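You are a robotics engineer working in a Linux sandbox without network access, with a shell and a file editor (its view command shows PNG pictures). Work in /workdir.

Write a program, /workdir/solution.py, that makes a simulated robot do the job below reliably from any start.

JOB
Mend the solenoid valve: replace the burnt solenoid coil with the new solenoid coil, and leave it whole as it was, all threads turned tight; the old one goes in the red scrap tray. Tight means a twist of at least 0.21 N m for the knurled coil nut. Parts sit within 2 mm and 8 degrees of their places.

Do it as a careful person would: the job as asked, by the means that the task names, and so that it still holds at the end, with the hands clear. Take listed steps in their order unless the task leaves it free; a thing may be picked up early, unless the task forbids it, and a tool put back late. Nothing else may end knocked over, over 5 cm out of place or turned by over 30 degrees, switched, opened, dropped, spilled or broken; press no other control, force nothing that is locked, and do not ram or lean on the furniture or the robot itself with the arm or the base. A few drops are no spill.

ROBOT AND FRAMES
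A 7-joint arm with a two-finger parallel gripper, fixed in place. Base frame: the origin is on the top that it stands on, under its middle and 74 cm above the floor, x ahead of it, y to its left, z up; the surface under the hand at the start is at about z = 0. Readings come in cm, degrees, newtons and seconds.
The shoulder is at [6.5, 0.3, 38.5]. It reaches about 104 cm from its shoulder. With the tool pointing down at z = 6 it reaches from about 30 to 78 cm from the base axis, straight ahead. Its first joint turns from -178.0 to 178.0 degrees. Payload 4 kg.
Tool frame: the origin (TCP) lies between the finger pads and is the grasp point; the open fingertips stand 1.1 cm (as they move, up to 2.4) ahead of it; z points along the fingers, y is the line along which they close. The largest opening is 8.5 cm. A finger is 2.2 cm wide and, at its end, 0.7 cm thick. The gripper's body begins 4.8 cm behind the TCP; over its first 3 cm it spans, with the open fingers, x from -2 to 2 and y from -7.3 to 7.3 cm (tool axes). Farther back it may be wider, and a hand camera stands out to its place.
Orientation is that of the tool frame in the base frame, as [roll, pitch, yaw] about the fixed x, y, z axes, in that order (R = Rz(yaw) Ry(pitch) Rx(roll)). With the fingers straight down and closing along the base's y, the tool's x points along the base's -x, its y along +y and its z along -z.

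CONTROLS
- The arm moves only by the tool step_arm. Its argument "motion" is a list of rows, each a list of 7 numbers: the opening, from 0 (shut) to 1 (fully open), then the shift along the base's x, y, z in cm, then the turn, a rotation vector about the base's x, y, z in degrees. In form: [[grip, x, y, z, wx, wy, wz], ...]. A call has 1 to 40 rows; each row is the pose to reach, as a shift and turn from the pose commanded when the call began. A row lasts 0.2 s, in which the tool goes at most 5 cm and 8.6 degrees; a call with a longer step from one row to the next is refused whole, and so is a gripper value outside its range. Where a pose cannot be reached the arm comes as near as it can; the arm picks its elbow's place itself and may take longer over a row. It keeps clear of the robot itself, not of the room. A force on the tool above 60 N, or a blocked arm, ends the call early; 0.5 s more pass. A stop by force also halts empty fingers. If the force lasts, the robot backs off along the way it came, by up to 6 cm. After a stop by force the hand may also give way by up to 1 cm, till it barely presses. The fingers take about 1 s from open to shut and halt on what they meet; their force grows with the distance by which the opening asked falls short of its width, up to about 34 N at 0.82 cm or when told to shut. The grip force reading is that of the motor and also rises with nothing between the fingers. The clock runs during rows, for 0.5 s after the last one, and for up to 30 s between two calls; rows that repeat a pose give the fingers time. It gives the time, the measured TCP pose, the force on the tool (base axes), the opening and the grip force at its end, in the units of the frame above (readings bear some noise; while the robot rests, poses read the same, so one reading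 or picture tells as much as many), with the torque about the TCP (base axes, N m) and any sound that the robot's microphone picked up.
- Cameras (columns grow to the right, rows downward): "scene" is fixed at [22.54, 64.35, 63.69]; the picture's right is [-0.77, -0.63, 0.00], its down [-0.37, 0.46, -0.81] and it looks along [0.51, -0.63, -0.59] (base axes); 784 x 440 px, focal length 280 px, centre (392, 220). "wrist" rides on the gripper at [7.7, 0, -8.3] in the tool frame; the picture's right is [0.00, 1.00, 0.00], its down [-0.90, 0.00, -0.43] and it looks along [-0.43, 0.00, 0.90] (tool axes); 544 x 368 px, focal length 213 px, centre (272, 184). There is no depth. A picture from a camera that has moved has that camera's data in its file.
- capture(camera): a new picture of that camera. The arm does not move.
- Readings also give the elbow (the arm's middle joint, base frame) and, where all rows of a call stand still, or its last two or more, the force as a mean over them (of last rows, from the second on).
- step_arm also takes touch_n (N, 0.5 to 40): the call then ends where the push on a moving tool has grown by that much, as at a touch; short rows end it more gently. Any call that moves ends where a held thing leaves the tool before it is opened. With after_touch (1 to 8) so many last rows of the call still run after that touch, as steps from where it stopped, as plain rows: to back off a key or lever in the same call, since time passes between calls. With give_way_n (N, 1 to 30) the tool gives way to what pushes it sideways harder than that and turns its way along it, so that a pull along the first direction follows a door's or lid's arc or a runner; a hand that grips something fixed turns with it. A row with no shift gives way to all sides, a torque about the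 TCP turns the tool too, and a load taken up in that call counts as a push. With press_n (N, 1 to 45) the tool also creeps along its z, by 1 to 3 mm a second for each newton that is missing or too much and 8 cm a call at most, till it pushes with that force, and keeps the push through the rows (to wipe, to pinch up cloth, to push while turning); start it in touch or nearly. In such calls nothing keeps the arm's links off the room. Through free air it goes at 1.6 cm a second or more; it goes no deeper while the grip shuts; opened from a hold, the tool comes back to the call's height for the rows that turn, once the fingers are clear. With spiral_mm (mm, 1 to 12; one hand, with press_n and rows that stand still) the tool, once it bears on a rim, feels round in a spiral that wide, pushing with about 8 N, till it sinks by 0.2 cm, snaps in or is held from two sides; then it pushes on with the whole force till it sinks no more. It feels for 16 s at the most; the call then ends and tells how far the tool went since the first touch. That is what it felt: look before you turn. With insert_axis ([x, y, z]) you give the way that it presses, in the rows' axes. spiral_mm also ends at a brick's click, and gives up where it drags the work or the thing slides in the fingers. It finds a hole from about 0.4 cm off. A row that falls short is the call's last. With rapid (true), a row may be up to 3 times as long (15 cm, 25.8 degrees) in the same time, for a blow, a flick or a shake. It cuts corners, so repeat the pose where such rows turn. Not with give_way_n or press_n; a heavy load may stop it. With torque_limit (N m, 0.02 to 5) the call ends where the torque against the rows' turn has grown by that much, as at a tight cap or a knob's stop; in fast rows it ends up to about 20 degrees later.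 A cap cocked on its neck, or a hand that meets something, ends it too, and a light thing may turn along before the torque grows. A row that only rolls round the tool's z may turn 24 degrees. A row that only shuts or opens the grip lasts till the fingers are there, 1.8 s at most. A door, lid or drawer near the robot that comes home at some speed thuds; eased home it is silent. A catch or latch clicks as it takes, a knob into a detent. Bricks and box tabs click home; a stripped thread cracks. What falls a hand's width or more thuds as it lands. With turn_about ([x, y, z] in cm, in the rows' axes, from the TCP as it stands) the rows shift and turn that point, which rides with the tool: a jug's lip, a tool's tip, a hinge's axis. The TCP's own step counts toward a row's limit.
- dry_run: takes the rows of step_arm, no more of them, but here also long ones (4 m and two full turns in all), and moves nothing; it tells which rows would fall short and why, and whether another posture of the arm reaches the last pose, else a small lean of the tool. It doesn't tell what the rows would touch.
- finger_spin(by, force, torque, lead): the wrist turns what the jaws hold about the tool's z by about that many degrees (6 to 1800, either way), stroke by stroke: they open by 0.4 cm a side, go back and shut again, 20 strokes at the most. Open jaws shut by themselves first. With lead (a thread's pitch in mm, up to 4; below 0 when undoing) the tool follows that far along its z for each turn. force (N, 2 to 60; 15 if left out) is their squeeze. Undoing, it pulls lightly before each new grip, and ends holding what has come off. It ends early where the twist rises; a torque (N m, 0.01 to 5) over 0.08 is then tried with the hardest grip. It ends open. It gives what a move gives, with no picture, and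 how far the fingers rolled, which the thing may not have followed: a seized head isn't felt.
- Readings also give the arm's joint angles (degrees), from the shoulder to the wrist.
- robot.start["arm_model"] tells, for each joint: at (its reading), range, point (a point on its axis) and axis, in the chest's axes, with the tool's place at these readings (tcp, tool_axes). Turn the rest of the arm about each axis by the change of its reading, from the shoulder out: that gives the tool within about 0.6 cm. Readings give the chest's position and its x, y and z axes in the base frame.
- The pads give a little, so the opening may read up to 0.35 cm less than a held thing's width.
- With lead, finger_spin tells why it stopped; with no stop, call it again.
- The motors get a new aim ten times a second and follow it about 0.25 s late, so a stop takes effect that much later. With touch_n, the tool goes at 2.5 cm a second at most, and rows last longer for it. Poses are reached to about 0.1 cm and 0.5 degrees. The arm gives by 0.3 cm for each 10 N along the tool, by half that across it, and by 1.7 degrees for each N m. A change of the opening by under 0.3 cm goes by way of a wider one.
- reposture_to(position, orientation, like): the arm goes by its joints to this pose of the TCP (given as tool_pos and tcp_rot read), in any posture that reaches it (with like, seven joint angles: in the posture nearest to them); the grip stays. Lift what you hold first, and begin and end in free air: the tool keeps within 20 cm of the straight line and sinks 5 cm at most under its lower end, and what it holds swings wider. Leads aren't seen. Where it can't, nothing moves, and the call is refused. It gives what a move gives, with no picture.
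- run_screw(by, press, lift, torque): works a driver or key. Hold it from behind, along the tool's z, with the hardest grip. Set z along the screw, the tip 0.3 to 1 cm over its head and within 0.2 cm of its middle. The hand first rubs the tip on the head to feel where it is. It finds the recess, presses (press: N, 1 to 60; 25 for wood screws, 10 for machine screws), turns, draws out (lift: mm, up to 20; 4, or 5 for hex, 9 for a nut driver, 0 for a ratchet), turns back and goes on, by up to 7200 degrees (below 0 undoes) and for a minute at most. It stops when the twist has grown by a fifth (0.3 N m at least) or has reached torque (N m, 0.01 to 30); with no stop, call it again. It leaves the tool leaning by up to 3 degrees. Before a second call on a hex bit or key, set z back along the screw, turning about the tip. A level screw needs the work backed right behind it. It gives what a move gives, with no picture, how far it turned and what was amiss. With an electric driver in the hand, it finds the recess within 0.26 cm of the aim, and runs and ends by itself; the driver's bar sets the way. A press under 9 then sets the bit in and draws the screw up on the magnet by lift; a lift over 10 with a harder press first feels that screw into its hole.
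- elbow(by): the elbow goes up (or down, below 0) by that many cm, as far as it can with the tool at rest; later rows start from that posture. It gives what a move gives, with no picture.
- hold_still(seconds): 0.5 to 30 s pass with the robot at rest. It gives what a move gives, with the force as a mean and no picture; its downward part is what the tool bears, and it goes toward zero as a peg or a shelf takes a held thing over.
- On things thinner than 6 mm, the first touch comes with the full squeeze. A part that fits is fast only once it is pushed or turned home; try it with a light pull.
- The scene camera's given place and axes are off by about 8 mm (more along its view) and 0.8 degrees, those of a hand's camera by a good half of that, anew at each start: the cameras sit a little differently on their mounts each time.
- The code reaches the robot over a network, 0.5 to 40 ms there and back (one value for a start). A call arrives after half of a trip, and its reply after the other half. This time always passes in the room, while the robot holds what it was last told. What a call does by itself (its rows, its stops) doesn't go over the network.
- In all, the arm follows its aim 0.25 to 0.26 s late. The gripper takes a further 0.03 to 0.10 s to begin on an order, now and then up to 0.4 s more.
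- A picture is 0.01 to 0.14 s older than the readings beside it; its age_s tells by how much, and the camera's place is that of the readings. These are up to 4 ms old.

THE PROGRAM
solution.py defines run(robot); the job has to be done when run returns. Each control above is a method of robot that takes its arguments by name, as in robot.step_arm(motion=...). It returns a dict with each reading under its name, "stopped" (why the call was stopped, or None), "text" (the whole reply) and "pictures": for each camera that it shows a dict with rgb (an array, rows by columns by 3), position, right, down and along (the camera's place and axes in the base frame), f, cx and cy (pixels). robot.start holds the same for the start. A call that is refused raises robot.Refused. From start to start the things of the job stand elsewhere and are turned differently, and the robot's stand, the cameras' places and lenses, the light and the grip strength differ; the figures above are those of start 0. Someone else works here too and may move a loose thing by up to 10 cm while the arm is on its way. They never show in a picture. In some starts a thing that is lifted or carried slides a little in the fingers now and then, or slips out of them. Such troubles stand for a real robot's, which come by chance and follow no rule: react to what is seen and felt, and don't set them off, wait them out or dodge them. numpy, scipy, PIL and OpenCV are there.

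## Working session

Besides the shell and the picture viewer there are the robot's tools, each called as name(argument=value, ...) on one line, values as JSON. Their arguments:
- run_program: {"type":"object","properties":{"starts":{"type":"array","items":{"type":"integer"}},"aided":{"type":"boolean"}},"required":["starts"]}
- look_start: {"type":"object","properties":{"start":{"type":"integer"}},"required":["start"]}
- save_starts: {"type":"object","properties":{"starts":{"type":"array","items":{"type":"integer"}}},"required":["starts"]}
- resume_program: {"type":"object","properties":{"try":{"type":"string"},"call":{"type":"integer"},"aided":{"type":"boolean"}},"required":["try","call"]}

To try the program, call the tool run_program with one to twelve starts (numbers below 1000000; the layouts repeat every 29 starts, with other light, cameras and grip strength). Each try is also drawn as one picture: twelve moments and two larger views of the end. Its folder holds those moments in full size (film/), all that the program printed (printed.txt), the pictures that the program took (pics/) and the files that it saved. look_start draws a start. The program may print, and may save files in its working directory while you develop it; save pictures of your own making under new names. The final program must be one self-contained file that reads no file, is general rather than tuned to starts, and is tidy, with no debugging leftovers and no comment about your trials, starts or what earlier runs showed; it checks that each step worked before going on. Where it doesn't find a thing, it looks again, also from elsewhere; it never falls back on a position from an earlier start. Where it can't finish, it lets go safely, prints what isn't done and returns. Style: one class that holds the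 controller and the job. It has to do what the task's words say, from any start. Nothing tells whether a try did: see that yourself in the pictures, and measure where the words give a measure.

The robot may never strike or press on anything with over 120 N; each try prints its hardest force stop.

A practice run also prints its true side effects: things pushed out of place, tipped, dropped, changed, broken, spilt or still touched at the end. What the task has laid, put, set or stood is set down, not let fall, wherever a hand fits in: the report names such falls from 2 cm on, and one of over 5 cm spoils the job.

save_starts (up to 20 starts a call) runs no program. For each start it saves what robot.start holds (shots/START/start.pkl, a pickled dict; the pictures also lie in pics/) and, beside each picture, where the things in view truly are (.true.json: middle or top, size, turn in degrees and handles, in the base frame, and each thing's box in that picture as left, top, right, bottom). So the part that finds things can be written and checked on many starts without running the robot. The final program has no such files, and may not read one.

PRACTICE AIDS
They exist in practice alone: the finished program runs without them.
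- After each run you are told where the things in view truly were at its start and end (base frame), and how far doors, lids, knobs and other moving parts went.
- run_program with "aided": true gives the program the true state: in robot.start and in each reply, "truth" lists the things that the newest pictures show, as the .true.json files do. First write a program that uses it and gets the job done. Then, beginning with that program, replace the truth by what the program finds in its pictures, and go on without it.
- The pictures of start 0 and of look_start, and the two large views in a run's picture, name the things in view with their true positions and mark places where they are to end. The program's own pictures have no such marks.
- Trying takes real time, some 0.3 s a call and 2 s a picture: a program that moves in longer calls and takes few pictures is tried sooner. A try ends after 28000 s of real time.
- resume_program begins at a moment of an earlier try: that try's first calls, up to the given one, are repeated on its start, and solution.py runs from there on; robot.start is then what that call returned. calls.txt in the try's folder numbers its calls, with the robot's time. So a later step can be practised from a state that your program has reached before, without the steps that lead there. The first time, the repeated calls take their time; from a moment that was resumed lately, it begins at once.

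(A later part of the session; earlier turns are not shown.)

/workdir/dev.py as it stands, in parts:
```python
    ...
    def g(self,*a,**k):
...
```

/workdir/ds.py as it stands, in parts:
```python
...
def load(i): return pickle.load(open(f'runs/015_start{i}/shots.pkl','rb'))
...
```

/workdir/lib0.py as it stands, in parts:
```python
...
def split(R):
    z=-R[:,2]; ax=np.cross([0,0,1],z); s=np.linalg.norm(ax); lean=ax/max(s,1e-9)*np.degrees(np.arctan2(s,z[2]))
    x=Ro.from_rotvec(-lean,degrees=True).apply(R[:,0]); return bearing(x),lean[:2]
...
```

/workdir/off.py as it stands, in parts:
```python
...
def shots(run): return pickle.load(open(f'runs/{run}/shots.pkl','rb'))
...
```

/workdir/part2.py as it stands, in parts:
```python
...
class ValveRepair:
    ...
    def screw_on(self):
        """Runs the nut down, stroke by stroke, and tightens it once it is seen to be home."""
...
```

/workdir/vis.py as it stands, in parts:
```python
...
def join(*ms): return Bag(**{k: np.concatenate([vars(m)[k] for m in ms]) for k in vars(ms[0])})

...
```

```bash
cd /workdir && tail -14 runs/027_start65/calls.txt; cat > solution.py <<'E'
import numpy as np
def nut(r): return [(t['yaw'],t['centre'][2]) for t in r.get('truth') or [] if 'nut' in t['name']]
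def run(robot):
    r=robot.finger_spin(by=90,force=30,lead=1.5,torque=0.42); print(r['text'][:420])
    r=robot.step_arm(motion=[[0,0,0,0,0,0,0]]*3); print('gripped',r['finger_gap'],r['wrist_torque'],nut(robot.capture(camera='wrist')))
    for k in range(9):
        r=robot.step_arm(motion=[[0,0,0,0,0,0,-1.0]]*4); print('on',round(r['tcp_rot'][2],1),r['wrist_torque'][2],nut(robot.capture(camera='wrist')))
    for k in range(14):
        r=robot.step_arm(motion=[[0,0,0,0,0,0,1.5]]*4); print('back',round(r['tcp_rot'][2],1),r['wrist_torque'][2],nut(robot.capture(camera='wrist')))
E
```

```text
291 584.8 s step_arm
292 586.0 s step_arm
293 597.9 s finger_spin
294 599.3 s step_arm
295 601.1 s step_arm
296 604.0 s step_arm
297 604.1 s capture
298 605.9 s step_arm
299 607.5 s step_arm
300 607.5 s capture
301 612.1 s step_arm
302 612.2 s capture
303 613.8 s step_arm
304 615.1 s step_arm
```

resume_program(try="027_start65", call=292, aided=true)

```text
start 65: the program ran to its end; ended at 633 s after 49 calls; force stops 0; side effects: wm nut is still touched; picture: runs/028_start65/film.png
truly, at the start (base frame, cm): solenoid coil middle [37.9, 30.0, 2.2], turned 99.0 degrees; coil spacer middle [34.0, 48.0, 10.3], turned 90.0 degrees; solenoid coil middle [34.5, 48.0, 12.8], turned 90.0 degrees; knurled coil nut middle [34.0, 48.0, 15.8], turned 90.0 degrees; burnt solenoid coil middle [34.5, 48.0, 7.7], turned 90.0 degrees; red scrap tray top [31.0, 75.0, 0.4], turned 90.0 degrees; leaflet middle [12.7, 49.0, 13.3], turned 93.0 degrees
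truly, at the end (base frame, cm): solenoid coil middle [34.4, 48.0, 7.7], turned 90.0 degrees; coil spacer middle [34.0, 48.0, 10.2], turned 90.0 degrees; solenoid coil middle [34.5, 48.0, 12.8], turned 90.0 degrees; knurled coil nut middle [34.0, 48.0, 15.8], turned 179.0 degrees; burnt solenoid coil middle [31.0, 74.9, 2.6], turned 161.0 degrees; red scrap tray top [31.0, 75.0, 0.4], turned 90.0 degrees; leaflet middle [12.7, 49.0, 13.3], turned 93.0 degrees; scrap tray middle [31.0, 75.0, 1.5], turned 90.0 degrees
time: 597.9
tool_pos: [34.02, 47.99, 17.63]
tcp_rot: [-179.9, 0.2, 157.4]
force: [0.9, 0.9, 0.0]
mean force: [-0.13, 0.17, -0.17]
wrist_torque: [-0.01, 0.0, 0.02]
finger_gap: 4.45
grip_force: 0.1
joint angles: [45.4, 49.8, -26.6, 79.8, 24.5, 56.2, 79.9]
elbow: [28.66, 22.16, 65.87]
chest position: [0.0, -0.02, 38.5]
chest axes: [[1.0, 0.0, 0.0], [0.0, 1.0, 0.0], [0.0, 0.0, 1.0]]
fingers rolled: 1.0
strokes: 2
stopped
gripped 2.89 [0.08, -0.11, -0.05] [(173.0, 15.8)]
on 157.1 0.33 [(173.0, 15.8)]
on 156.1 0.28 [(173.0, 15.8)]
on 155.1 0.29 [(172.0, 15.8)]
on 154.1 0.26 [(172.0, 15.8)]
on 153.2 0.25 [(172.0, 15.8)]
on 152.3 0.52 [(171.0, 15.8)]
on 151.1 0.45 [(171.0, 15.8)]
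on 150.1 0.25 [(170.0, 15.8)]
on 149.0 0.3 [(170.0, 15.8)]
back 149.9 0.05 [(170.0, 15.8)]
back 151.7 0.14 [(170.0, 15.8)]
back 152.9 0.13 [(170.0, 15.8)]
back 154.4 0.02 [(170.0, 15.8)]
back 155.8 -0.11 [(170.0, 15.8)]
back 157.1 -0.14 [(171.0, 15.8)]
back 158.3 -0.31 [(171.0, 15.8)]
back 159.8 -0.35 [(171.0, 15.8)]
back 161.3 -0.25 [(172.0, 15.8)]
back 162.7 -0.41 [(173.0, 15.8)]
back 164.4 -0.24 [(175.0, 15.8)]
back 166.0 -0.36 [(176.0, 15.8)]
back 167.4 -0.32 [(178.0, 15.8)]
back 169.1 -0.3 [(179.0, 15.8)]
```

```bash
cd /workdir && cat > solution.py <<'E'
import numpy as np
def nut(r): return [t['yaw'] for t in r.get('truth') or [] if 'nut' in t['name']]
def run(robot):
    r=robot.finger_spin(by=90,force=30,lead=1.5,torque=0.42); print(r['text'][400:900])
    r=robot.step_arm(motion=[[0,0,0,0,0,0,0]]*3)
    for sign,n in ((1,16),(-1,26)):
        out=[]
        for k in range(n):
            r=robot.step_arm(motion=[[0,0,0,sign*0.15*3/360,0,0,sign*a] for a in (1,2,3,3,3)])
            T=np.mean([r['wrist_torque'][2]]+[robot.hold_still(seconds=0.5)['wrist_torque'][2] for _ in range(2)])
            out.append(f"{r['tcp_rot'][2]:.0f}/{nut(robot.capture(camera='wrist'))[0]:.0f}:{T:.2f}")
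        print(' '.join(out))
E
```

```text
(no output)
```

resume_program(try="027_start65", call=292, aided=true)

```text
start 65: the program ran to its end; ended at 758 s after 170 calls; force stops 0; side effects: wm nut is still touched; picture: runs/029_start65/film.png
truly, at the start (base frame, cm): solenoid coil middle [37.9, 30.0, 2.2], turned 99.0 degrees; coil spacer middle [34.0, 48.0, 10.3], turned 90.0 degrees; solenoid coil middle [34.5, 48.0, 12.8], turned 90.0 degrees; knurled coil nut middle [34.0, 48.0, 15.8], turned 90.0 degrees; burnt solenoid coil middle [34.5, 48.0, 7.7], turned 90.0 degrees; red scrap tray top [31.0, 75.0, 0.4], turned 90.0 degrees; leaflet middle [12.7, 49.0, 13.3], turned 93.0 degrees
truly, at the end (base frame, cm): solenoid coil middle [34.4, 48.0, 7.7], turned 89.0 degrees; coil spacer middle [34.0, 48.0, 10.2], turned 89.0 degrees; solenoid coil middle [34.5, 48.0, 12.8], turned 88.0 degrees; knurled coil nut middle [34.0, 48.0, 15.8], turned 171.0 degrees; leaflet middle [12.7, 49.0, 13.3], turned 93.0 degrees; scrap tray middle [31.0, 75.0, 1.5], turned 90.0 degrees
0
strokes: 2
stopped: the twist at the wrist rose to the torque asked for
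160/174:-0.12 163/175:-0.23 166/178:-0.17 169/-179:-0.15 172/-176:-0.15 175/-173:-0.11 178/-170:-0.07 -179/-167:-0.06 -176/-164:-0.08 -173/-161:0.03 -170/-158:-0.00 -166/-154:-0.02 -164/-151:-0.02 -161/-148:-0.05 -158/-145:0.01 -155/-142:0.03
-158/-145:0.04 -161/-148:0.01 -164/-151:-0.01 -166/-154:0.05 -169/-157:0.02 -172/-159:0.04 -175/-162:0.03 -178/-165:0.07 179/-168:0.07 176/-171:0.09 173/-174:0.07 170/-176:0.14 167/-179:0.14 164/179:0.18 161/177:0.19 158/175:0.21 155/173:0.40 152/173:0.17 149/172:0.26 146/172:0.21 143/171:0.10 140/171:0.12 137/171:-0.06 134/171:-0.01 130/171:-0.14 128/171:0.04
```

```bash
cd /workdir && cat > t26.py <<'E'
import pickle,glob,numpy as np,re
for f in sorted(glob.glob('runs/02[4-7]*/shots.pkl')):
    run=f.split('/')[1]; L=open(f'runs/{run}/log.txt').read()
    if 'inspect' not in L: continue
    S=pickle.load(open(f,'rb')); V=S[-1]['valve']; y0=np.degrees(np.arctan2(V[1,0],V[0,0])); y0=round(y0/45)*45
    L=L[L.rindex('screw_on()'):]; t0=float(L.split('\n')[1].split()[0])
    seq=[(int(x['t']),int((t['yaw']-90-y0+180)%360-180),t['centre'][2]) for x in S if x['t']>t0 for t in x['truth'] or [] if 'nut' in t['name'] and t['centre'][2]>15]
    tw=re.findall(r'twist\(-220\) -> (\w+) .*?y(-?\d+)t.*? T([-\d.]+) g([\d.]+) ([\d.]+)',L)
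    print(run,seq[-4:],len(tw),tw[-1])
E
python3 t26.py; awk '/screw_on/{f=1} f' runs/027_start59/log.txt | grep -e twist -e seen_on -e tighten -e 'move() -> True' | cut -c1-130;  awk '/screw_on/{f=1} f' runs/027_start65/log.txt | grep -e twist -e seen_on -e tighten -e 'move() -> True' | cut -c1-130
```

```text
024_start32 [(642, 88, 15.8), (668, 88, 15.8), (670, 88, 15.8), (674, 88, 15.8)] 11 ('True', '179', '-0.26', '3.05', '35.8')
024_start35 [(569, 96, 15.8), (594, 79, 15.8), (595, 79, 15.8), (601, 79, 15.8)] 10 ('True', '-25', '0.02', '2.93', '41.2')
024_start36 [(619, 90, 15.8), (643, 75, 15.8), (645, 75, 15.8), (649, 75, 15.8)] 10 ('True', '45', '-0.15', '2.9', '41.1')
024_start37 [(560, 105, 15.8), (586, 91, 15.8), (588, 91, 15.8), (592, 91, 15.8)] 10 ('True', '60', '-0.05', '2.87', '34.8')
024_start42 [(707, -97, 15.8), (732, -109, 15.8), (733, -109, 15.8), (739, -109, 15.8)] 10 ('True', '38', '-0.21', '2.88', '39.8')
024_start43 [(616, 136, 15.8), (640, 119, 15.8), (642, 119, 15.8), (646, 119, 15.8)] 10 ('True', '60', '-0.05', '2.91', '36.8')
024_start55 [(640, -117, 15.8), (663, -137, 15.8), (665, -137, 15.8), (670, -137, 15.8)] 11 ('True', '-7', '-0.17', '2.92', '41.3')
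025_start29 [(595, 59, 15.8), (623, 44, 15.8), (626, 44, 15.8), (631, 44, 15.8)] 10 ('True', '-63', '-0.26', '2.91', '33.8')
025_start30 [(645, 88, 15.8), (670, 81, 15.8), (674, 81, 15.8), (679, 81, 15.8)] 10 ('True', '27', '-0.06', '2.91', '35.8')
025_start34 [(577, 96, 15.8), (604, 81, 15.8), (607, 81, 15.8), (613, 81, 15.8)] 10 ('True', '20', '-0.21', '2.89', '41.9')
025_start38 [(618, 98, 15.8), (639, 87, 15.8), (642, 87, 15.8), (645, 87, 15.8)] 10 ('True', '53', '-0.08', '2.9', '34.0')
025_start39 [(622, 99, 15.8), (643, 85, 15.8), (647, 85, 15.8), (650, 85, 15.8)] 10 ('True', '9', '-0.23', '2.88', '41.4')
025_start41 [(602, 132, 15.8), (628, 113, 15.8), (631, 113, 15.8), (635, 113, 15.8)] 10 ('True', '39', '0.01', '3.0', '42.1')
025_start47 [(615, 93, 15.8), (640, 76, 15.8), (644, 76, 15.8), (648, 76, 15.8)] 10 ('True', '48', '-0.12', '2.88', '45.0')
026_start31 [(567, 100, 15.8), (592, 84, 15.8), (596, 84, 15.8), (600, 84, 15.8)] 10 ('True', '55', '-0.08', '2.87', '33.8')
026_start46 [(582, 97, 15.8), (607, 81, 15.8), (610, 81, 15.8), (615, 81, 15.8)] 10 ('True', '53', '0.06', '2.88', '38.1')
026_start48 [(566, 142, 15.8), (592, 124, 15.8), (595, 124, 15.8), (600, 124, 15.8)] 10 ('True', '51', '-0.03', '3.0', '35.8')
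026_start50 [(596, 90, 15.8), (622, 82, 15.8), (625, 82, 15.8), (630, 82, 15.8)] 10 ('True', '43', '-0.12', '2.92', '44.4')
026_start51 [(580, 93, 15.8), (605, 83, 15.8), (608, 83, 15.8), (613, 83, 15.8)] 10 ('True', '47', '-0.22', '2.93', '41.5')
026_start52 [(684, 97, 15.8), (709, 84, 15.8), (712, 84, 15.8), (716, 84, 15.8)] 10 ('True', '52', '-0.2', '2.87', '32.0')
026_start53 [(593, 157, 15.8), (618, 142, 15.8), (622, 142, 15.8), (626, 142, 15.8)] 10 ('True', '-37', '-0.05', '2.94', '37.7')
026_start56 [(628, 99, 15.8), (650, 86, 15.8), (653, 86, 15.8), (656, 86, 15.8)] 10 ('True', '8', '-0.14', '2.89', '36.5')
026_start57 [(584, 105, 15.8), (608, 92, 15.8), (612, 92, 15.8), (617, 92, 15.8)] 10 ('True', '16', '-0.21', '2.86', '44.8')
027_start54 [(757, 89, 15.8), (783, 81, 15.8), (786, 81, 15.8), (790, 81, 15.8)] 10 ('True', '44', '-0.31', '2.87', '43.6')
027_start58 [(616, 96, 15.8), (643, 79, 15.8), (648, 79, 15.8), (651, 79, 15.8)] 10 ('True', '-25', '0.07', '2.91', '44.9')
027_start59 [(589, -55, 15.8), (614, -62, 15.8), (618, -62, 15.8), (622, -62, 15.8)] 11 ('True', '94', '-0.17', '2.92', '38.6')
027_start60 [(585, 103, 15.8), (610, 89, 15.8), (614, 89, 15.8), (618, 89, 15.8)] 10 ('True', '58', '-0.07', '2.88', '41.7')
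027_start61 [(606, 3, 15.9), (631, -23, 15.8), (634, -23, 15.8), (639, -23, 15.8)] 11 ('True', '170', '-0.05', '2.93', '37.0')
027_start62 [(698, 93, 15.8), (724, 79, 15.8), (728, 79, 15.8), (735, 79, 15.8)] 10 ('True', '-28', '-0.24', '2.92', '38.7')
027_start63 [(592, 95, 15.8), (618, 79, 15.8), (622, 79, 15.8), (628, 79, 15.8)] 10 ('True', '19', '-0.18', '2.88', '42.1')
027_start64 [(773, 93, 15.8), (800, 86, 15.8), (806, 86, 15.8), (809, 86, 15.8)] 10 ('True', '-29', '-0.28', '2.92', '42.7')
027_start65 [(579, 90, 15.8), (604, 83, 15.8), (607, 83, 15.8), (612, 83, 15.8)] 10 ('True', '45', '-0.31', '2.87', '42.7')
027_start66 [(584, 104, 15.8), (608, 90, 15.8), (612, 90, 15.8), (617, 90, 15.8)] 10 ('True', '59', '-0.23', '2.89', '36.4')
027_start67 [(630, 99, 15.8), (652, 85, 15.8), (655, 85, 15.8), (658, 85, 15.8)] 10 ('True', '53', '-0.15', '2.87', '39.1')
027_start68 [(613, 99, 15.8), (635, 86, 15.8), (638, 86, 15.8), (641, 86, 15.8)] 10 ('True', '8', '-0.2', '2.88', '39.8')
 441.1  move() -> True [43.76 31.17 18.49]y145t180 F[0.6, 0.1, -4.3] T0.0 g2.95 38.9 q[21, 43, -30, 94, 26, 50, 84]
 443.2  twist(-220) -> False [43.86 31.16 18.5 ]y-75t180 F[1.7, -1.0, -3.3] T0.02 g3.0 39.0 q[57, 41, 28, 96, -24, 50, -93]
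 457.2  twist(-220) -> False [43.82 31.14 17.51]y-75t180 F[-0.2, 0.3, 0.4] T0.0 g2.93 39.3 q[58, 42, 29, 97, -26, 48, -92]
 472.3  twist(-220) -> False [43.85 31.12 17.56]y-75t180 F[-1.6, -2.8, 0.7] T0.01 g2.94 38.8 q[58, 42, 30, 97, -26, 48, -92]
 486.3  twist(-220) -> False [43.82 31.19 17.58]y-74t180 F[-2.7, -0.7, 0.9] T-0.01 g3.01 38.5 q[57, 42, 29, 96, -26, 48, -92]
 499.1  twist(-220) -> False [43.86 31.12 17.55]y-75t180 F[-2.3, 0.1, 0.9] T0.04 g2.95 38.9 q[58, 42, 30, 96, -26, 48, -91]
 513.3  twist(-220) -> False [43.83 31.16 17.58]y-74t180 F[0.9, 2.0, -0.1] T-0.04 g2.9 39.3 q[57, 42, 28, 97, -25, 48, -92]
 526.2  twist(-220) -> False [43.85 31.05 17.57]y-75t180 F[-1.0, -3.8, 0.5] T0.03 g2.99 39.2 q[58, 42, 29, 96, -26, 49, -93]
 539.0  twist(-220) -> False [43.81 31.19 17.59]y-75t180 F[-3.3, -2.0, 0.2] T-0.01 g2.97 38.4 q[58, 42, 29, 97, -26, 48, -91]
 553.0  twist(-220) -> False [43.85 31.09 17.54]y-75t180 F[-2.2, -1.9, 1.5] T0.01 g2.94 38.9 q[57, 42, 29, 97, -26, 48, -92]
 566.1  twist(-220) -> False [43.84 31.08 17.57]y-75t180 F[0.0, -0.9, 0.4] T-0.02 g3.0 38.6 q[58, 42, 29, 96, -26, 49, -92]
 580.0  twist(-220) -> True [43.85 31.1  17.68]y94t180 F[0.3, -0.8, 1.0] T-0.17 g2.92 38.6 q[28, 41, -17, 95, 15, 46, 42]
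 584.0  seen_on_stem(coil nut) -> True [43.89 31.15 15.85]y-42t0
 595.5  tighten() -> True [43.86 31.09 17.63]y117t180 F[0.5, 0.4, -0.3] T0.01 g4.5 0.1 q[24, 42, -25, 95, 22, 47, 59]
 449.8  move() -> True [34.01 47.99 18.5 ]y164t180 F[0.3, -1.2, 0.6] T0.0 g3.0 42.4 q[44, 50, -29, 79, 26, 58, 86]
 452.0  twist(-220) -> False [34.  48.  18.4]y-55t180 F[-0.1, -0.9, 0.1] T0.03 g2.95 42.7 q[75, 48, 29, 81, -25, 57, -96]
 465.1  twist(-220) -> False [34.05 47.97 17.57]y-56t180 F[0.2, -0.1, -0.1] T-0.03 g2.89 43.1 q[76, 49, 29, 82, -26, 57, -96]
 478.3  twist(-220) -> False [34.07 47.93 17.51]y-56t180 F[2.6, 0.2, -0.4] T0.01 g2.95 42.9 q[75, 48, 28, 82, -25, 56, -97]
 492.5  twist(-220) -> False [33.97 48.04 17.56]y-55t180 F[-1.9, -0.8, 0.6] T0.01 g2.98 42.9 q[75, 48, 28, 82, -26, 56, -96]
 505.8  twist(-220) -> False [33.99 48.   17.61]y-55t180 F[-0.8, 1.6, 0.0] T-0.01 g2.87 43.3 q[75, 48, 29, 81, -26, 57, -96]
 518.9  twist(-220) -> False [34.02 48.   17.61]y-56t180 F[-0.1, 0.3, 0.0] T0.01 g2.98 43.3 q[75, 48, 29, 82, -26, 56, -96]
 531.9  twist(-220) -> False [34.01 47.99 17.58]y-56t180 F[3.2, 1.8, -0.1] T0.02 g2.98 42.6 q[76, 49, 29, 82, -26, 56, -96]
 545.0  twist(-220) -> False [33.99 48.01 17.6 ]y-55t180 F[-0.2, 0.2, -0.2] T-0.02 g2.93 42.6 q[75, 49, 28, 81, -25, 57, -96]
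 558.0  twist(-220) -> False [34.04 47.94 17.54]y-55t180 F[0.6, 0.5, -0.2] T-0.02 g3.04 42.5 q[75, 48, 29, 82, -26, 56, -96]
 571.1  twist(-220) -> True [33.99 47.99 17.62]y45t180 F[0.0, -1.4, 0.2] T-0.31 g2.87 42.7 q[61, 46, 3, 81, -2, 52, -14]
 576.1  seen_on_stem(coil nut) -> True [33.99 47.99 15.85]y-9t0
 586.0  tighten() -> True [34.01 48.   17.63]y157t180 F[0.4, 0.1, -0.4] T-0.01 g4.43 0.1 q[45, 50, -27, 80, 24, 56, 80]
```

```bash
cd /workdir && grep -n -m3 -e 'clasp(coil nut' -e 'twist(' runs/027_start65/log.txt | cut -c1-120; sed -n 24,36p runs/027_start65/calls.txt | tr '\n' ';'; cat > probe.py <<'E'
import numpy as np
def nut(robot): return [t['yaw'] for t in robot.capture(camera='wrist').get('truth') or [] if 'nut' in t['name']][0]
def curve(robot,sign,n,step=3):
    out=[]
    for k in range(n):
        r=robot.step_arm(motion=[[0,0,0,sign*0.15*a/360,0,0,sign*a] for a in np.linspace(0,step,4)[1:]])
        T2=robot.hold_still(seconds=1)['wrist_torque'][2]
        out.append(f"{r['tcp_rot'][2]:.0f}/{nut(robot):.0f}:{r['wrist_torque'][2]:.2f},{T2:.2f}")
    print(' '.join(out))
E
(cat probe.py; cat <<'E'
def run(robot):
    r=robot.step_arm(motion=[[0,0,0,0,0,0,0]]*3); print(r['finger_gap'],r['grip_force'],r['wrist_torque'],nut(robot))
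    curve(robot,1,18)
E
) > solution.py
```

```text
35:  60.3    clasp(coil nut) ->  [34.06 47.96 17.68]y-55t180 F[-0.2, -2.9, 0.4] T0.04 g3.0 42.9 q[85, 54, 49, 82, -42, 6
36:  62.0    twist(220) -> False [33.95 48.   17.76]y165t180 F[-0.1, 2.0, 0.9] T0.04 g2.95 42.7 q[48, 48, -22, 80, 20, 5
37:  67.1    twist(-220) -> False [33.95 48.01 17.74]y-55t180 F[-0.8, -0.2, -0.2] T-0.03 g4.02 0.0 q[80, 50, 37, 82, -33
24 51.0 s step_arm;25 52.7 s step_arm;26 52.8 s capture;27 55.4 s step_arm;28 55.5 s capture;29 58.0 s step_arm;30 59.1 s step_arm;31 60.3 s step_arm;32 62.0 s step_arm;33 66.0 s step_arm;34 67.1 s step_arm;35 71.1 s step_arm;36 72.3 s step_arm;
```

resume_program(try="027_start65", call=31, aided=true)

```text
start 65: the program ran to its end; ended at 112 s after 56 calls; force stops 0; side effects: wm nut is still touched; picture: runs/030_start65/film.png
truly, at the start (base frame, cm): solenoid coil middle [37.9, 30.0, 2.2], turned 99.0 degrees; coil spacer middle [34.0, 48.0, 10.3], turned 90.0 degrees; solenoid coil middle [34.5, 48.0, 12.8], turned 90.0 degrees; knurled coil nut middle [34.0, 48.0, 15.8], turned 90.0 degrees; burnt solenoid coil middle [34.5, 48.0, 7.7], turned 90.0 degrees; red scrap tray top [31.0, 75.0, 0.4], turned 90.0 degrees; leaflet middle [12.7, 49.0, 13.3], turned 93.0 degrees
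truly, at the end (base frame, cm): solenoid coil middle [37.9, 30.0, 2.2], turned 99.0 degrees; coil spacer middle [34.0, 48.0, 10.3], turned 90.0 degrees; solenoid coil middle [34.5, 48.0, 12.9], turned 90.0 degrees; knurled coil nut middle [34.0, 48.0, 15.9], turned 142.0 degrees; burnt solenoid coil middle [34.5, 48.0, 7.7], turned 90.0 degrees; red scrap tray top [31.0, 75.0, 0.4], turned 90.0 degrees; leaflet middle [12.7, 49.0, 13.3], turned 93.0 degrees; scrap tray middle [31.0, 75.0, 1.5], turned 90.0 degrees
2.99 42.7 [0.0, 0.01, 0.0] 90.0
-52/93:-0.12,-0.10 -49/96:-0.09,-0.08 -46/99:-0.06,0.02 -44/101:-0.06,-0.07 -40/105:-0.03,0.00 -37/108:0.02,-0.05 -34/110:-0.05,-0.01 -31/113:0.00,0.02 -28/116:-0.04,0.00 -25/119:0.03,0.01 -22/122:0.02,-0.01 -19/125:-0.01,-0.01 -16/128:-0.05,0.03 -13/131:-0.03,0.03 -10/134:-0.01,0.01 -7/137:-0.01,0.04 -4/140:-0.01,-0.03 -1/142:0.04,-0.04
```

```bash
cd /workdir && (cat probe.py; cat <<'E'
def run(robot):
    print('before',nut(robot))
    r=robot.finger_spin(by=90,force=30,lead=1.5,torque=0.42); print(r['stopped'],r['fingers rolled'],r['strokes'],nut(robot))
    r=robot.step_arm(motion=[[0,0,0,0,0,0,0]]*3); print(r['finger_gap'],r['grip_force'],r['wrist_torque'],nut(robot))
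    curve(robot,1,18)
E
) > solution.py
```

```text
(no output)
```

resume_program(try="027_start65", call=292, aided=true)

```text
start 65: the program ran to its end; ended at 649 s after 59 calls; force stops 0; side effects: wm nut is still touched; picture: runs/031_start65/film.png
truly, at the start (base frame, cm): solenoid coil middle [37.9, 30.0, 2.2], turned 99.0 degrees; coil spacer middle [34.0, 48.0, 10.3], turned 90.0 degrees; solenoid coil middle [34.5, 48.0, 12.8], turned 90.0 degrees; knurled coil nut middle [34.0, 48.0, 15.8], turned 90.0 degrees; burnt solenoid coil middle [34.5, 48.0, 7.7], turned 90.0 degrees; red scrap tray top [31.0, 75.0, 0.4], turned 90.0 degrees; leaflet middle [12.7, 49.0, 13.3], turned 93.0 degrees
truly, at the end (base frame, cm): solenoid coil middle [34.4, 48.0, 7.7], turned 91.0 degrees; coil spacer middle [34.0, 48.0, 10.3], turned 92.0 degrees; solenoid coil middle [34.5, 48.0, 12.9], turned 93.0 degrees; knurled coil nut middle [34.0, 48.0, 15.9], turned -135.0 degrees; burnt solenoid coil middle [31.0, 74.9, 2.6], turned 161.0 degrees; red scrap tray top [31.0, 75.0, 0.4], turned 90.0 degrees; leaflet middle [12.7, 49.0, 13.3], turned 93.0 degrees; scrap tray middle [31.0, 75.0, 1.5], turned 90.0 degrees
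before 180.0
the twist at the wrist rose to the torque asked for 1.0 2 173.0
2.86 42.7 [0.05, -0.08, 0.02] 173.0
160/174:-0.36,-0.07 164/176:-0.49,-0.21 167/179:-0.25,-0.23 170/-178:-0.18,-0.18 173/-175:-0.30,-0.15 176/-172:-0.13,-0.09 179/-169:-0.12,-0.06 -178/-166:-0.15,-0.05 -175/-163:-0.16,-0.08 -172/-160:-0.06,-0.02 -169/-157:-0.09,0.08 -166/-154:-0.05,0.01 -162/-151:0.05,-0.03 -160/-148:-0.01,0.04 -157/-144:-0.01,-0.04 -154/-141:0.00,0.00 -150/-138:-0.02,0.00 -147/-135:-0.06,0.06
```

```bash
cd /workdir && grep -B1 finger_spin runs/026_start52/calls.txt; grep -c finger_spin runs/02[4-7]*/calls.txt | awk -F: '{print $2}' | sort | uniq -c; grep -c finger_spin runs/02[4-7]*/calls.txt | grep -v -e ':1' -e ':0'; grep -h -m1 'clasp(coil nut' runs/02[0-7]*/log.txt | sed 's/.* g[0-9.]* \([0-9.]*\) q.*/\1/' | sort -n | uniq | head -8 | tr '\n' ' '
```

```text
368 690.4 s step_arm
369 702.9 s finger_spin
      7 0
     38 1
      1 3
runs/024_start32/calls.txt:3
31.4 31.5 31.6 31.7 31.8 32.6 32.8 33.2 
```

resume_program(try="026_start52", call=368, aided=true)

```text
start 52: the program ran to its end; ended at 753 s after 59 calls; force stops 0; side effects: wm nut is still touched; picture: runs/032_start52/film.png
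truly, at the start (base frame, cm): solenoid coil middle [43.1, 48.0, 2.2], turned 171.0 degrees; solenoid coil middle [29.5, 53.0, 12.8], turned 90.0 degrees; knurled coil nut middle [29.0, 53.0, 15.8], turned 90.0 degrees; burnt solenoid coil middle [29.5, 53.0, 7.7], turned 90.0 degrees
truly, at the end (base frame, cm): solenoid coil middle [29.5, 53.0, 7.7], turned 86.0 degrees; coil spacer middle [29.0, 53.0, 10.3], turned 91.0 degrees; solenoid coil middle [29.5, 53.0, 12.9], turned 94.0 degrees; knurled coil nut middle [29.0, 53.0, 15.9], turned -138.0 degrees; burnt solenoid coil middle [25.9, 80.0, 2.6], turned 163.0 degrees; red scrap tray top [26.0, 80.0, 0.4], turned 90.0 degrees; leaflet middle [3.3, 46.8, 13.3], turned 97.0 degrees; scrap tray middle [26.0, 80.0, 1.5], turned 90.0 degrees
before -172.0
the twist at the wrist rose to the torque asked for 10.0 2 173.0
2.92 32.1 [0.24, -0.14, 0.08] 173.0
159/174:-0.24,-0.06 162/174:-0.38,-0.07 165/177:-0.22,-0.18 168/180:-0.28,-0.18 171/-177:-0.27,-0.09 174/-174:-0.16,-0.06 177/-171:-0.13,-0.08 -180/-168:-0.17,-0.01 -177/-165:-0.15,0.01 -174/-162:-0.09,-0.05 -171/-159:-0.06,0.00 -168/-156:-0.01,-0.03 -165/-153:-0.04,0.02 -162/-150:-0.06,0.01 -159/-147:0.03,0.03 -156/-144:-0.01,-0.07 -153/-141:-0.03,-0.01 -150/-138:-0.02,-0.07
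```

```bash
cd /workdir && awk '/screw_on/{f=1} f' runs/024_start32/log.txt | grep -e twist -e seen_on -e tighten -e 'move() -> True' | cut -c1-130 | tail -9
```

```text
 531.8  twist(-220) -> False [19.   53.   17.59]y-40t180 F[0.6, 3.2, -0.4] T0.0 g2.91 36.2 q[90, 47, 25, 84, -22, 54, -99]
 546.9  twist(-220) -> False [18.99 53.   17.49]y-40t179 F[-2.6, -2.7, 2.5] T-0.01 g3.0 35.6 q[89, 47, 24, 84, -22, 54, -100]
 560.2  twist(-220) -> False [18.97 53.04 17.51]y-39t180 F[-3.9, -1.9, 0.2] T0.02 g2.97 36.0 q[90, 47, 25, 83, -22, 55, -98]
 574.2  twist(-220) -> True [19.01 52.97 17.61]y62t180 F[0.0, 0.5, 0.8] T-0.11 g2.89 36.0 q[74, 45, -2, 83, 2, 51, -16]
 579.2  seen_on_stem(coil nut) -> True [19.05 53.05 15.85]y-5t0
 590.6  tighten() -> False [19.   52.99 17.49]y-20t180 F[-0.4, -0.2, -0.1] T0.02 g4.46 0.1 q[83, 46, 12, 83, -11, 52, -87]
 632.7  twist(-220) -> True [19.1  52.99 17.61]y179t180 F[-1.0, -0.4, -0.7] T-0.26 g3.05 35.8 q[55, 52, -39, 82, 35, 59, 77]
 635.9  seen_on_stem(coil nut) -> True [19.05 53.05 15.85]y-2t0
 650.4  tighten() -> True [19.05 52.98 17.61]y161t180 F[0.7, -1.0, -0.1] T0.01 g4.47 0.1 q[57, 51, -36, 82, 32, 57, 61]
```

```bash
cd /workdir && (cat probe.py; cat <<'E'
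def run(robot):
    print('before',nut(robot))
    for k in range(4):
        r=robot.finger_spin(by=60,force=30,lead=1.5,torque=0.42); print(r['stopped'],r['fingers rolled'],r['strokes'],nut(robot),[t['yaw'] for t in robot.capture(camera='wrist')['truth'] if t['name']=='solenoid coil'])
E
) > solution.py
```

```text
(no output)
```

resume_program(try="026_start52", call=368, aided=true)

```text
start 52: the program ran to its end; ended at 739 s after 13 calls; force stops 0; side effects: none; picture: runs/033_start52/film.png
truly, at the start (base frame, cm): solenoid coil middle [43.1, 48.0, 2.2], turned 171.0 degrees; solenoid coil middle [29.5, 53.0, 12.8], turned 90.0 degrees; knurled coil nut middle [29.0, 53.0, 15.8], turned 90.0 degrees; burnt solenoid coil middle [29.5, 53.0, 7.7], turned 90.0 degrees
truly, at the end (base frame, cm): solenoid coil middle [29.5, 52.9, 7.7], turned 85.0 degrees; coil spacer middle [29.0, 53.0, 10.2], turned 88.0 degrees; solenoid coil middle [29.5, 53.0, 12.8], turned 90.0 degrees; knurled coil nut middle [29.0, 53.0, 15.8], turned 171.0 degrees; burnt solenoid coil middle [25.9, 80.0, 2.6], turned 163.0 degrees; red scrap tray top [26.0, 80.0, 0.4], turned 90.0 degrees; leaflet middle [3.3, 46.8, 13.3], turned 97.0 degrees; scrap tray middle [26.0, 80.0, 1.5], turned 90.0 degrees
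before -172.0
the twist at the wrist rose to the torque asked for 10.0 2 173.0 [85.0, 91.0]
the twist at the wrist rose to the torque asked for 29.0 2 173.0 [85.0, 91.0]
None 60.0 1 172.0 [85.0, 90.0]
None 60.0 3 171.0 [85.0, 90.0]
```

resume_program(try="027_start65", call=292, aided=true)

```text
start 65: the program ran to its end; ended at 630 s after 13 calls; force stops 0; side effects: none; picture: runs/034_start65/film.png
truly, at the start (base frame, cm): solenoid coil middle [37.9, 30.0, 2.2], turned 99.0 degrees; coil spacer middle [34.0, 48.0, 10.3], turned 90.0 degrees; solenoid coil middle [34.5, 48.0, 12.8], turned 90.0 degrees; knurled coil nut middle [34.0, 48.0, 15.8], turned 90.0 degrees; burnt solenoid coil middle [34.5, 48.0, 7.7], turned 90.0 degrees; red scrap tray top [31.0, 75.0, 0.4], turned 90.0 degrees; leaflet middle [12.7, 49.0, 13.3], turned 93.0 degrees
truly, at the end (base frame, cm): solenoid coil middle [34.4, 48.0, 7.7], turned 90.0 degrees; coil spacer middle [34.0, 48.0, 10.2], turned 89.0 degrees; solenoid coil middle [34.5, 48.0, 12.8], turned 89.0 degrees; knurled coil nut middle [34.0, 48.0, 15.8], turned 172.0 degrees; leaflet middle [12.7, 49.0, 13.3], turned 93.0 degrees; scrap tray middle [31.0, 75.0, 1.5], turned 90.0 degrees
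before 180.0
the twist at the wrist rose to the torque asked for 1.0 2 173.0 [90.0, 90.0]
the twist at the wrist rose to the torque asked for 1.0 2 173.0 [90.0, 89.0]
None 60.0 1 172.0 [90.0, 89.0]
the twist at the wrist rose to the torque asked for 1.0 2 172.0 [90.0, 89.0]
```

```bash
cd /workdir && cat > solution.py <<'E'
def run(robot):
    print([(t['centre'][2],t['yaw']) for t in robot.capture(camera='wrist')['truth'] if t['name']=='solenoid coil'])
E
```

```text
(no output)
```

resume_program(try="026_start52", call=368, aided=true)

```text
start 52: the program ran to its end; ended at 690 s after 1 calls; force stops 0; side effects: none; picture: runs/035_start52/film.png
truly, at the start (base frame, cm): solenoid coil middle [43.1, 48.0, 2.2], turned 171.0 degrees; solenoid coil middle [29.5, 53.0, 12.8], turned 90.0 degrees; knurled coil nut middle [29.0, 53.0, 15.8], turned 90.0 degrees; burnt solenoid coil middle [29.5, 53.0, 7.7], turned 90.0 degrees
truly, at the end (base frame, cm): solenoid coil middle [29.5, 52.9, 7.7], turned 86.0 degrees; coil spacer middle [29.0, 53.0, 10.3], turned 89.0 degrees; solenoid coil middle [29.5, 53.0, 12.8], turned 91.0 degrees; knurled coil nut middle [29.0, 53.0, 15.8], turned -172.0 degrees; burnt solenoid coil middle [25.9, 80.0, 2.6], turned 163.0 degrees; red scrap tray top [26.0, 80.0, 0.4], turned 90.0 degrees; leaflet middle [3.3, 46.8, 13.3], turned 97.0 degrees; scrap tray middle [26.0, 80.0, 1.5], turned 90.0 degrees
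[(7.7, 86.0), (12.8, 91.0)]
```

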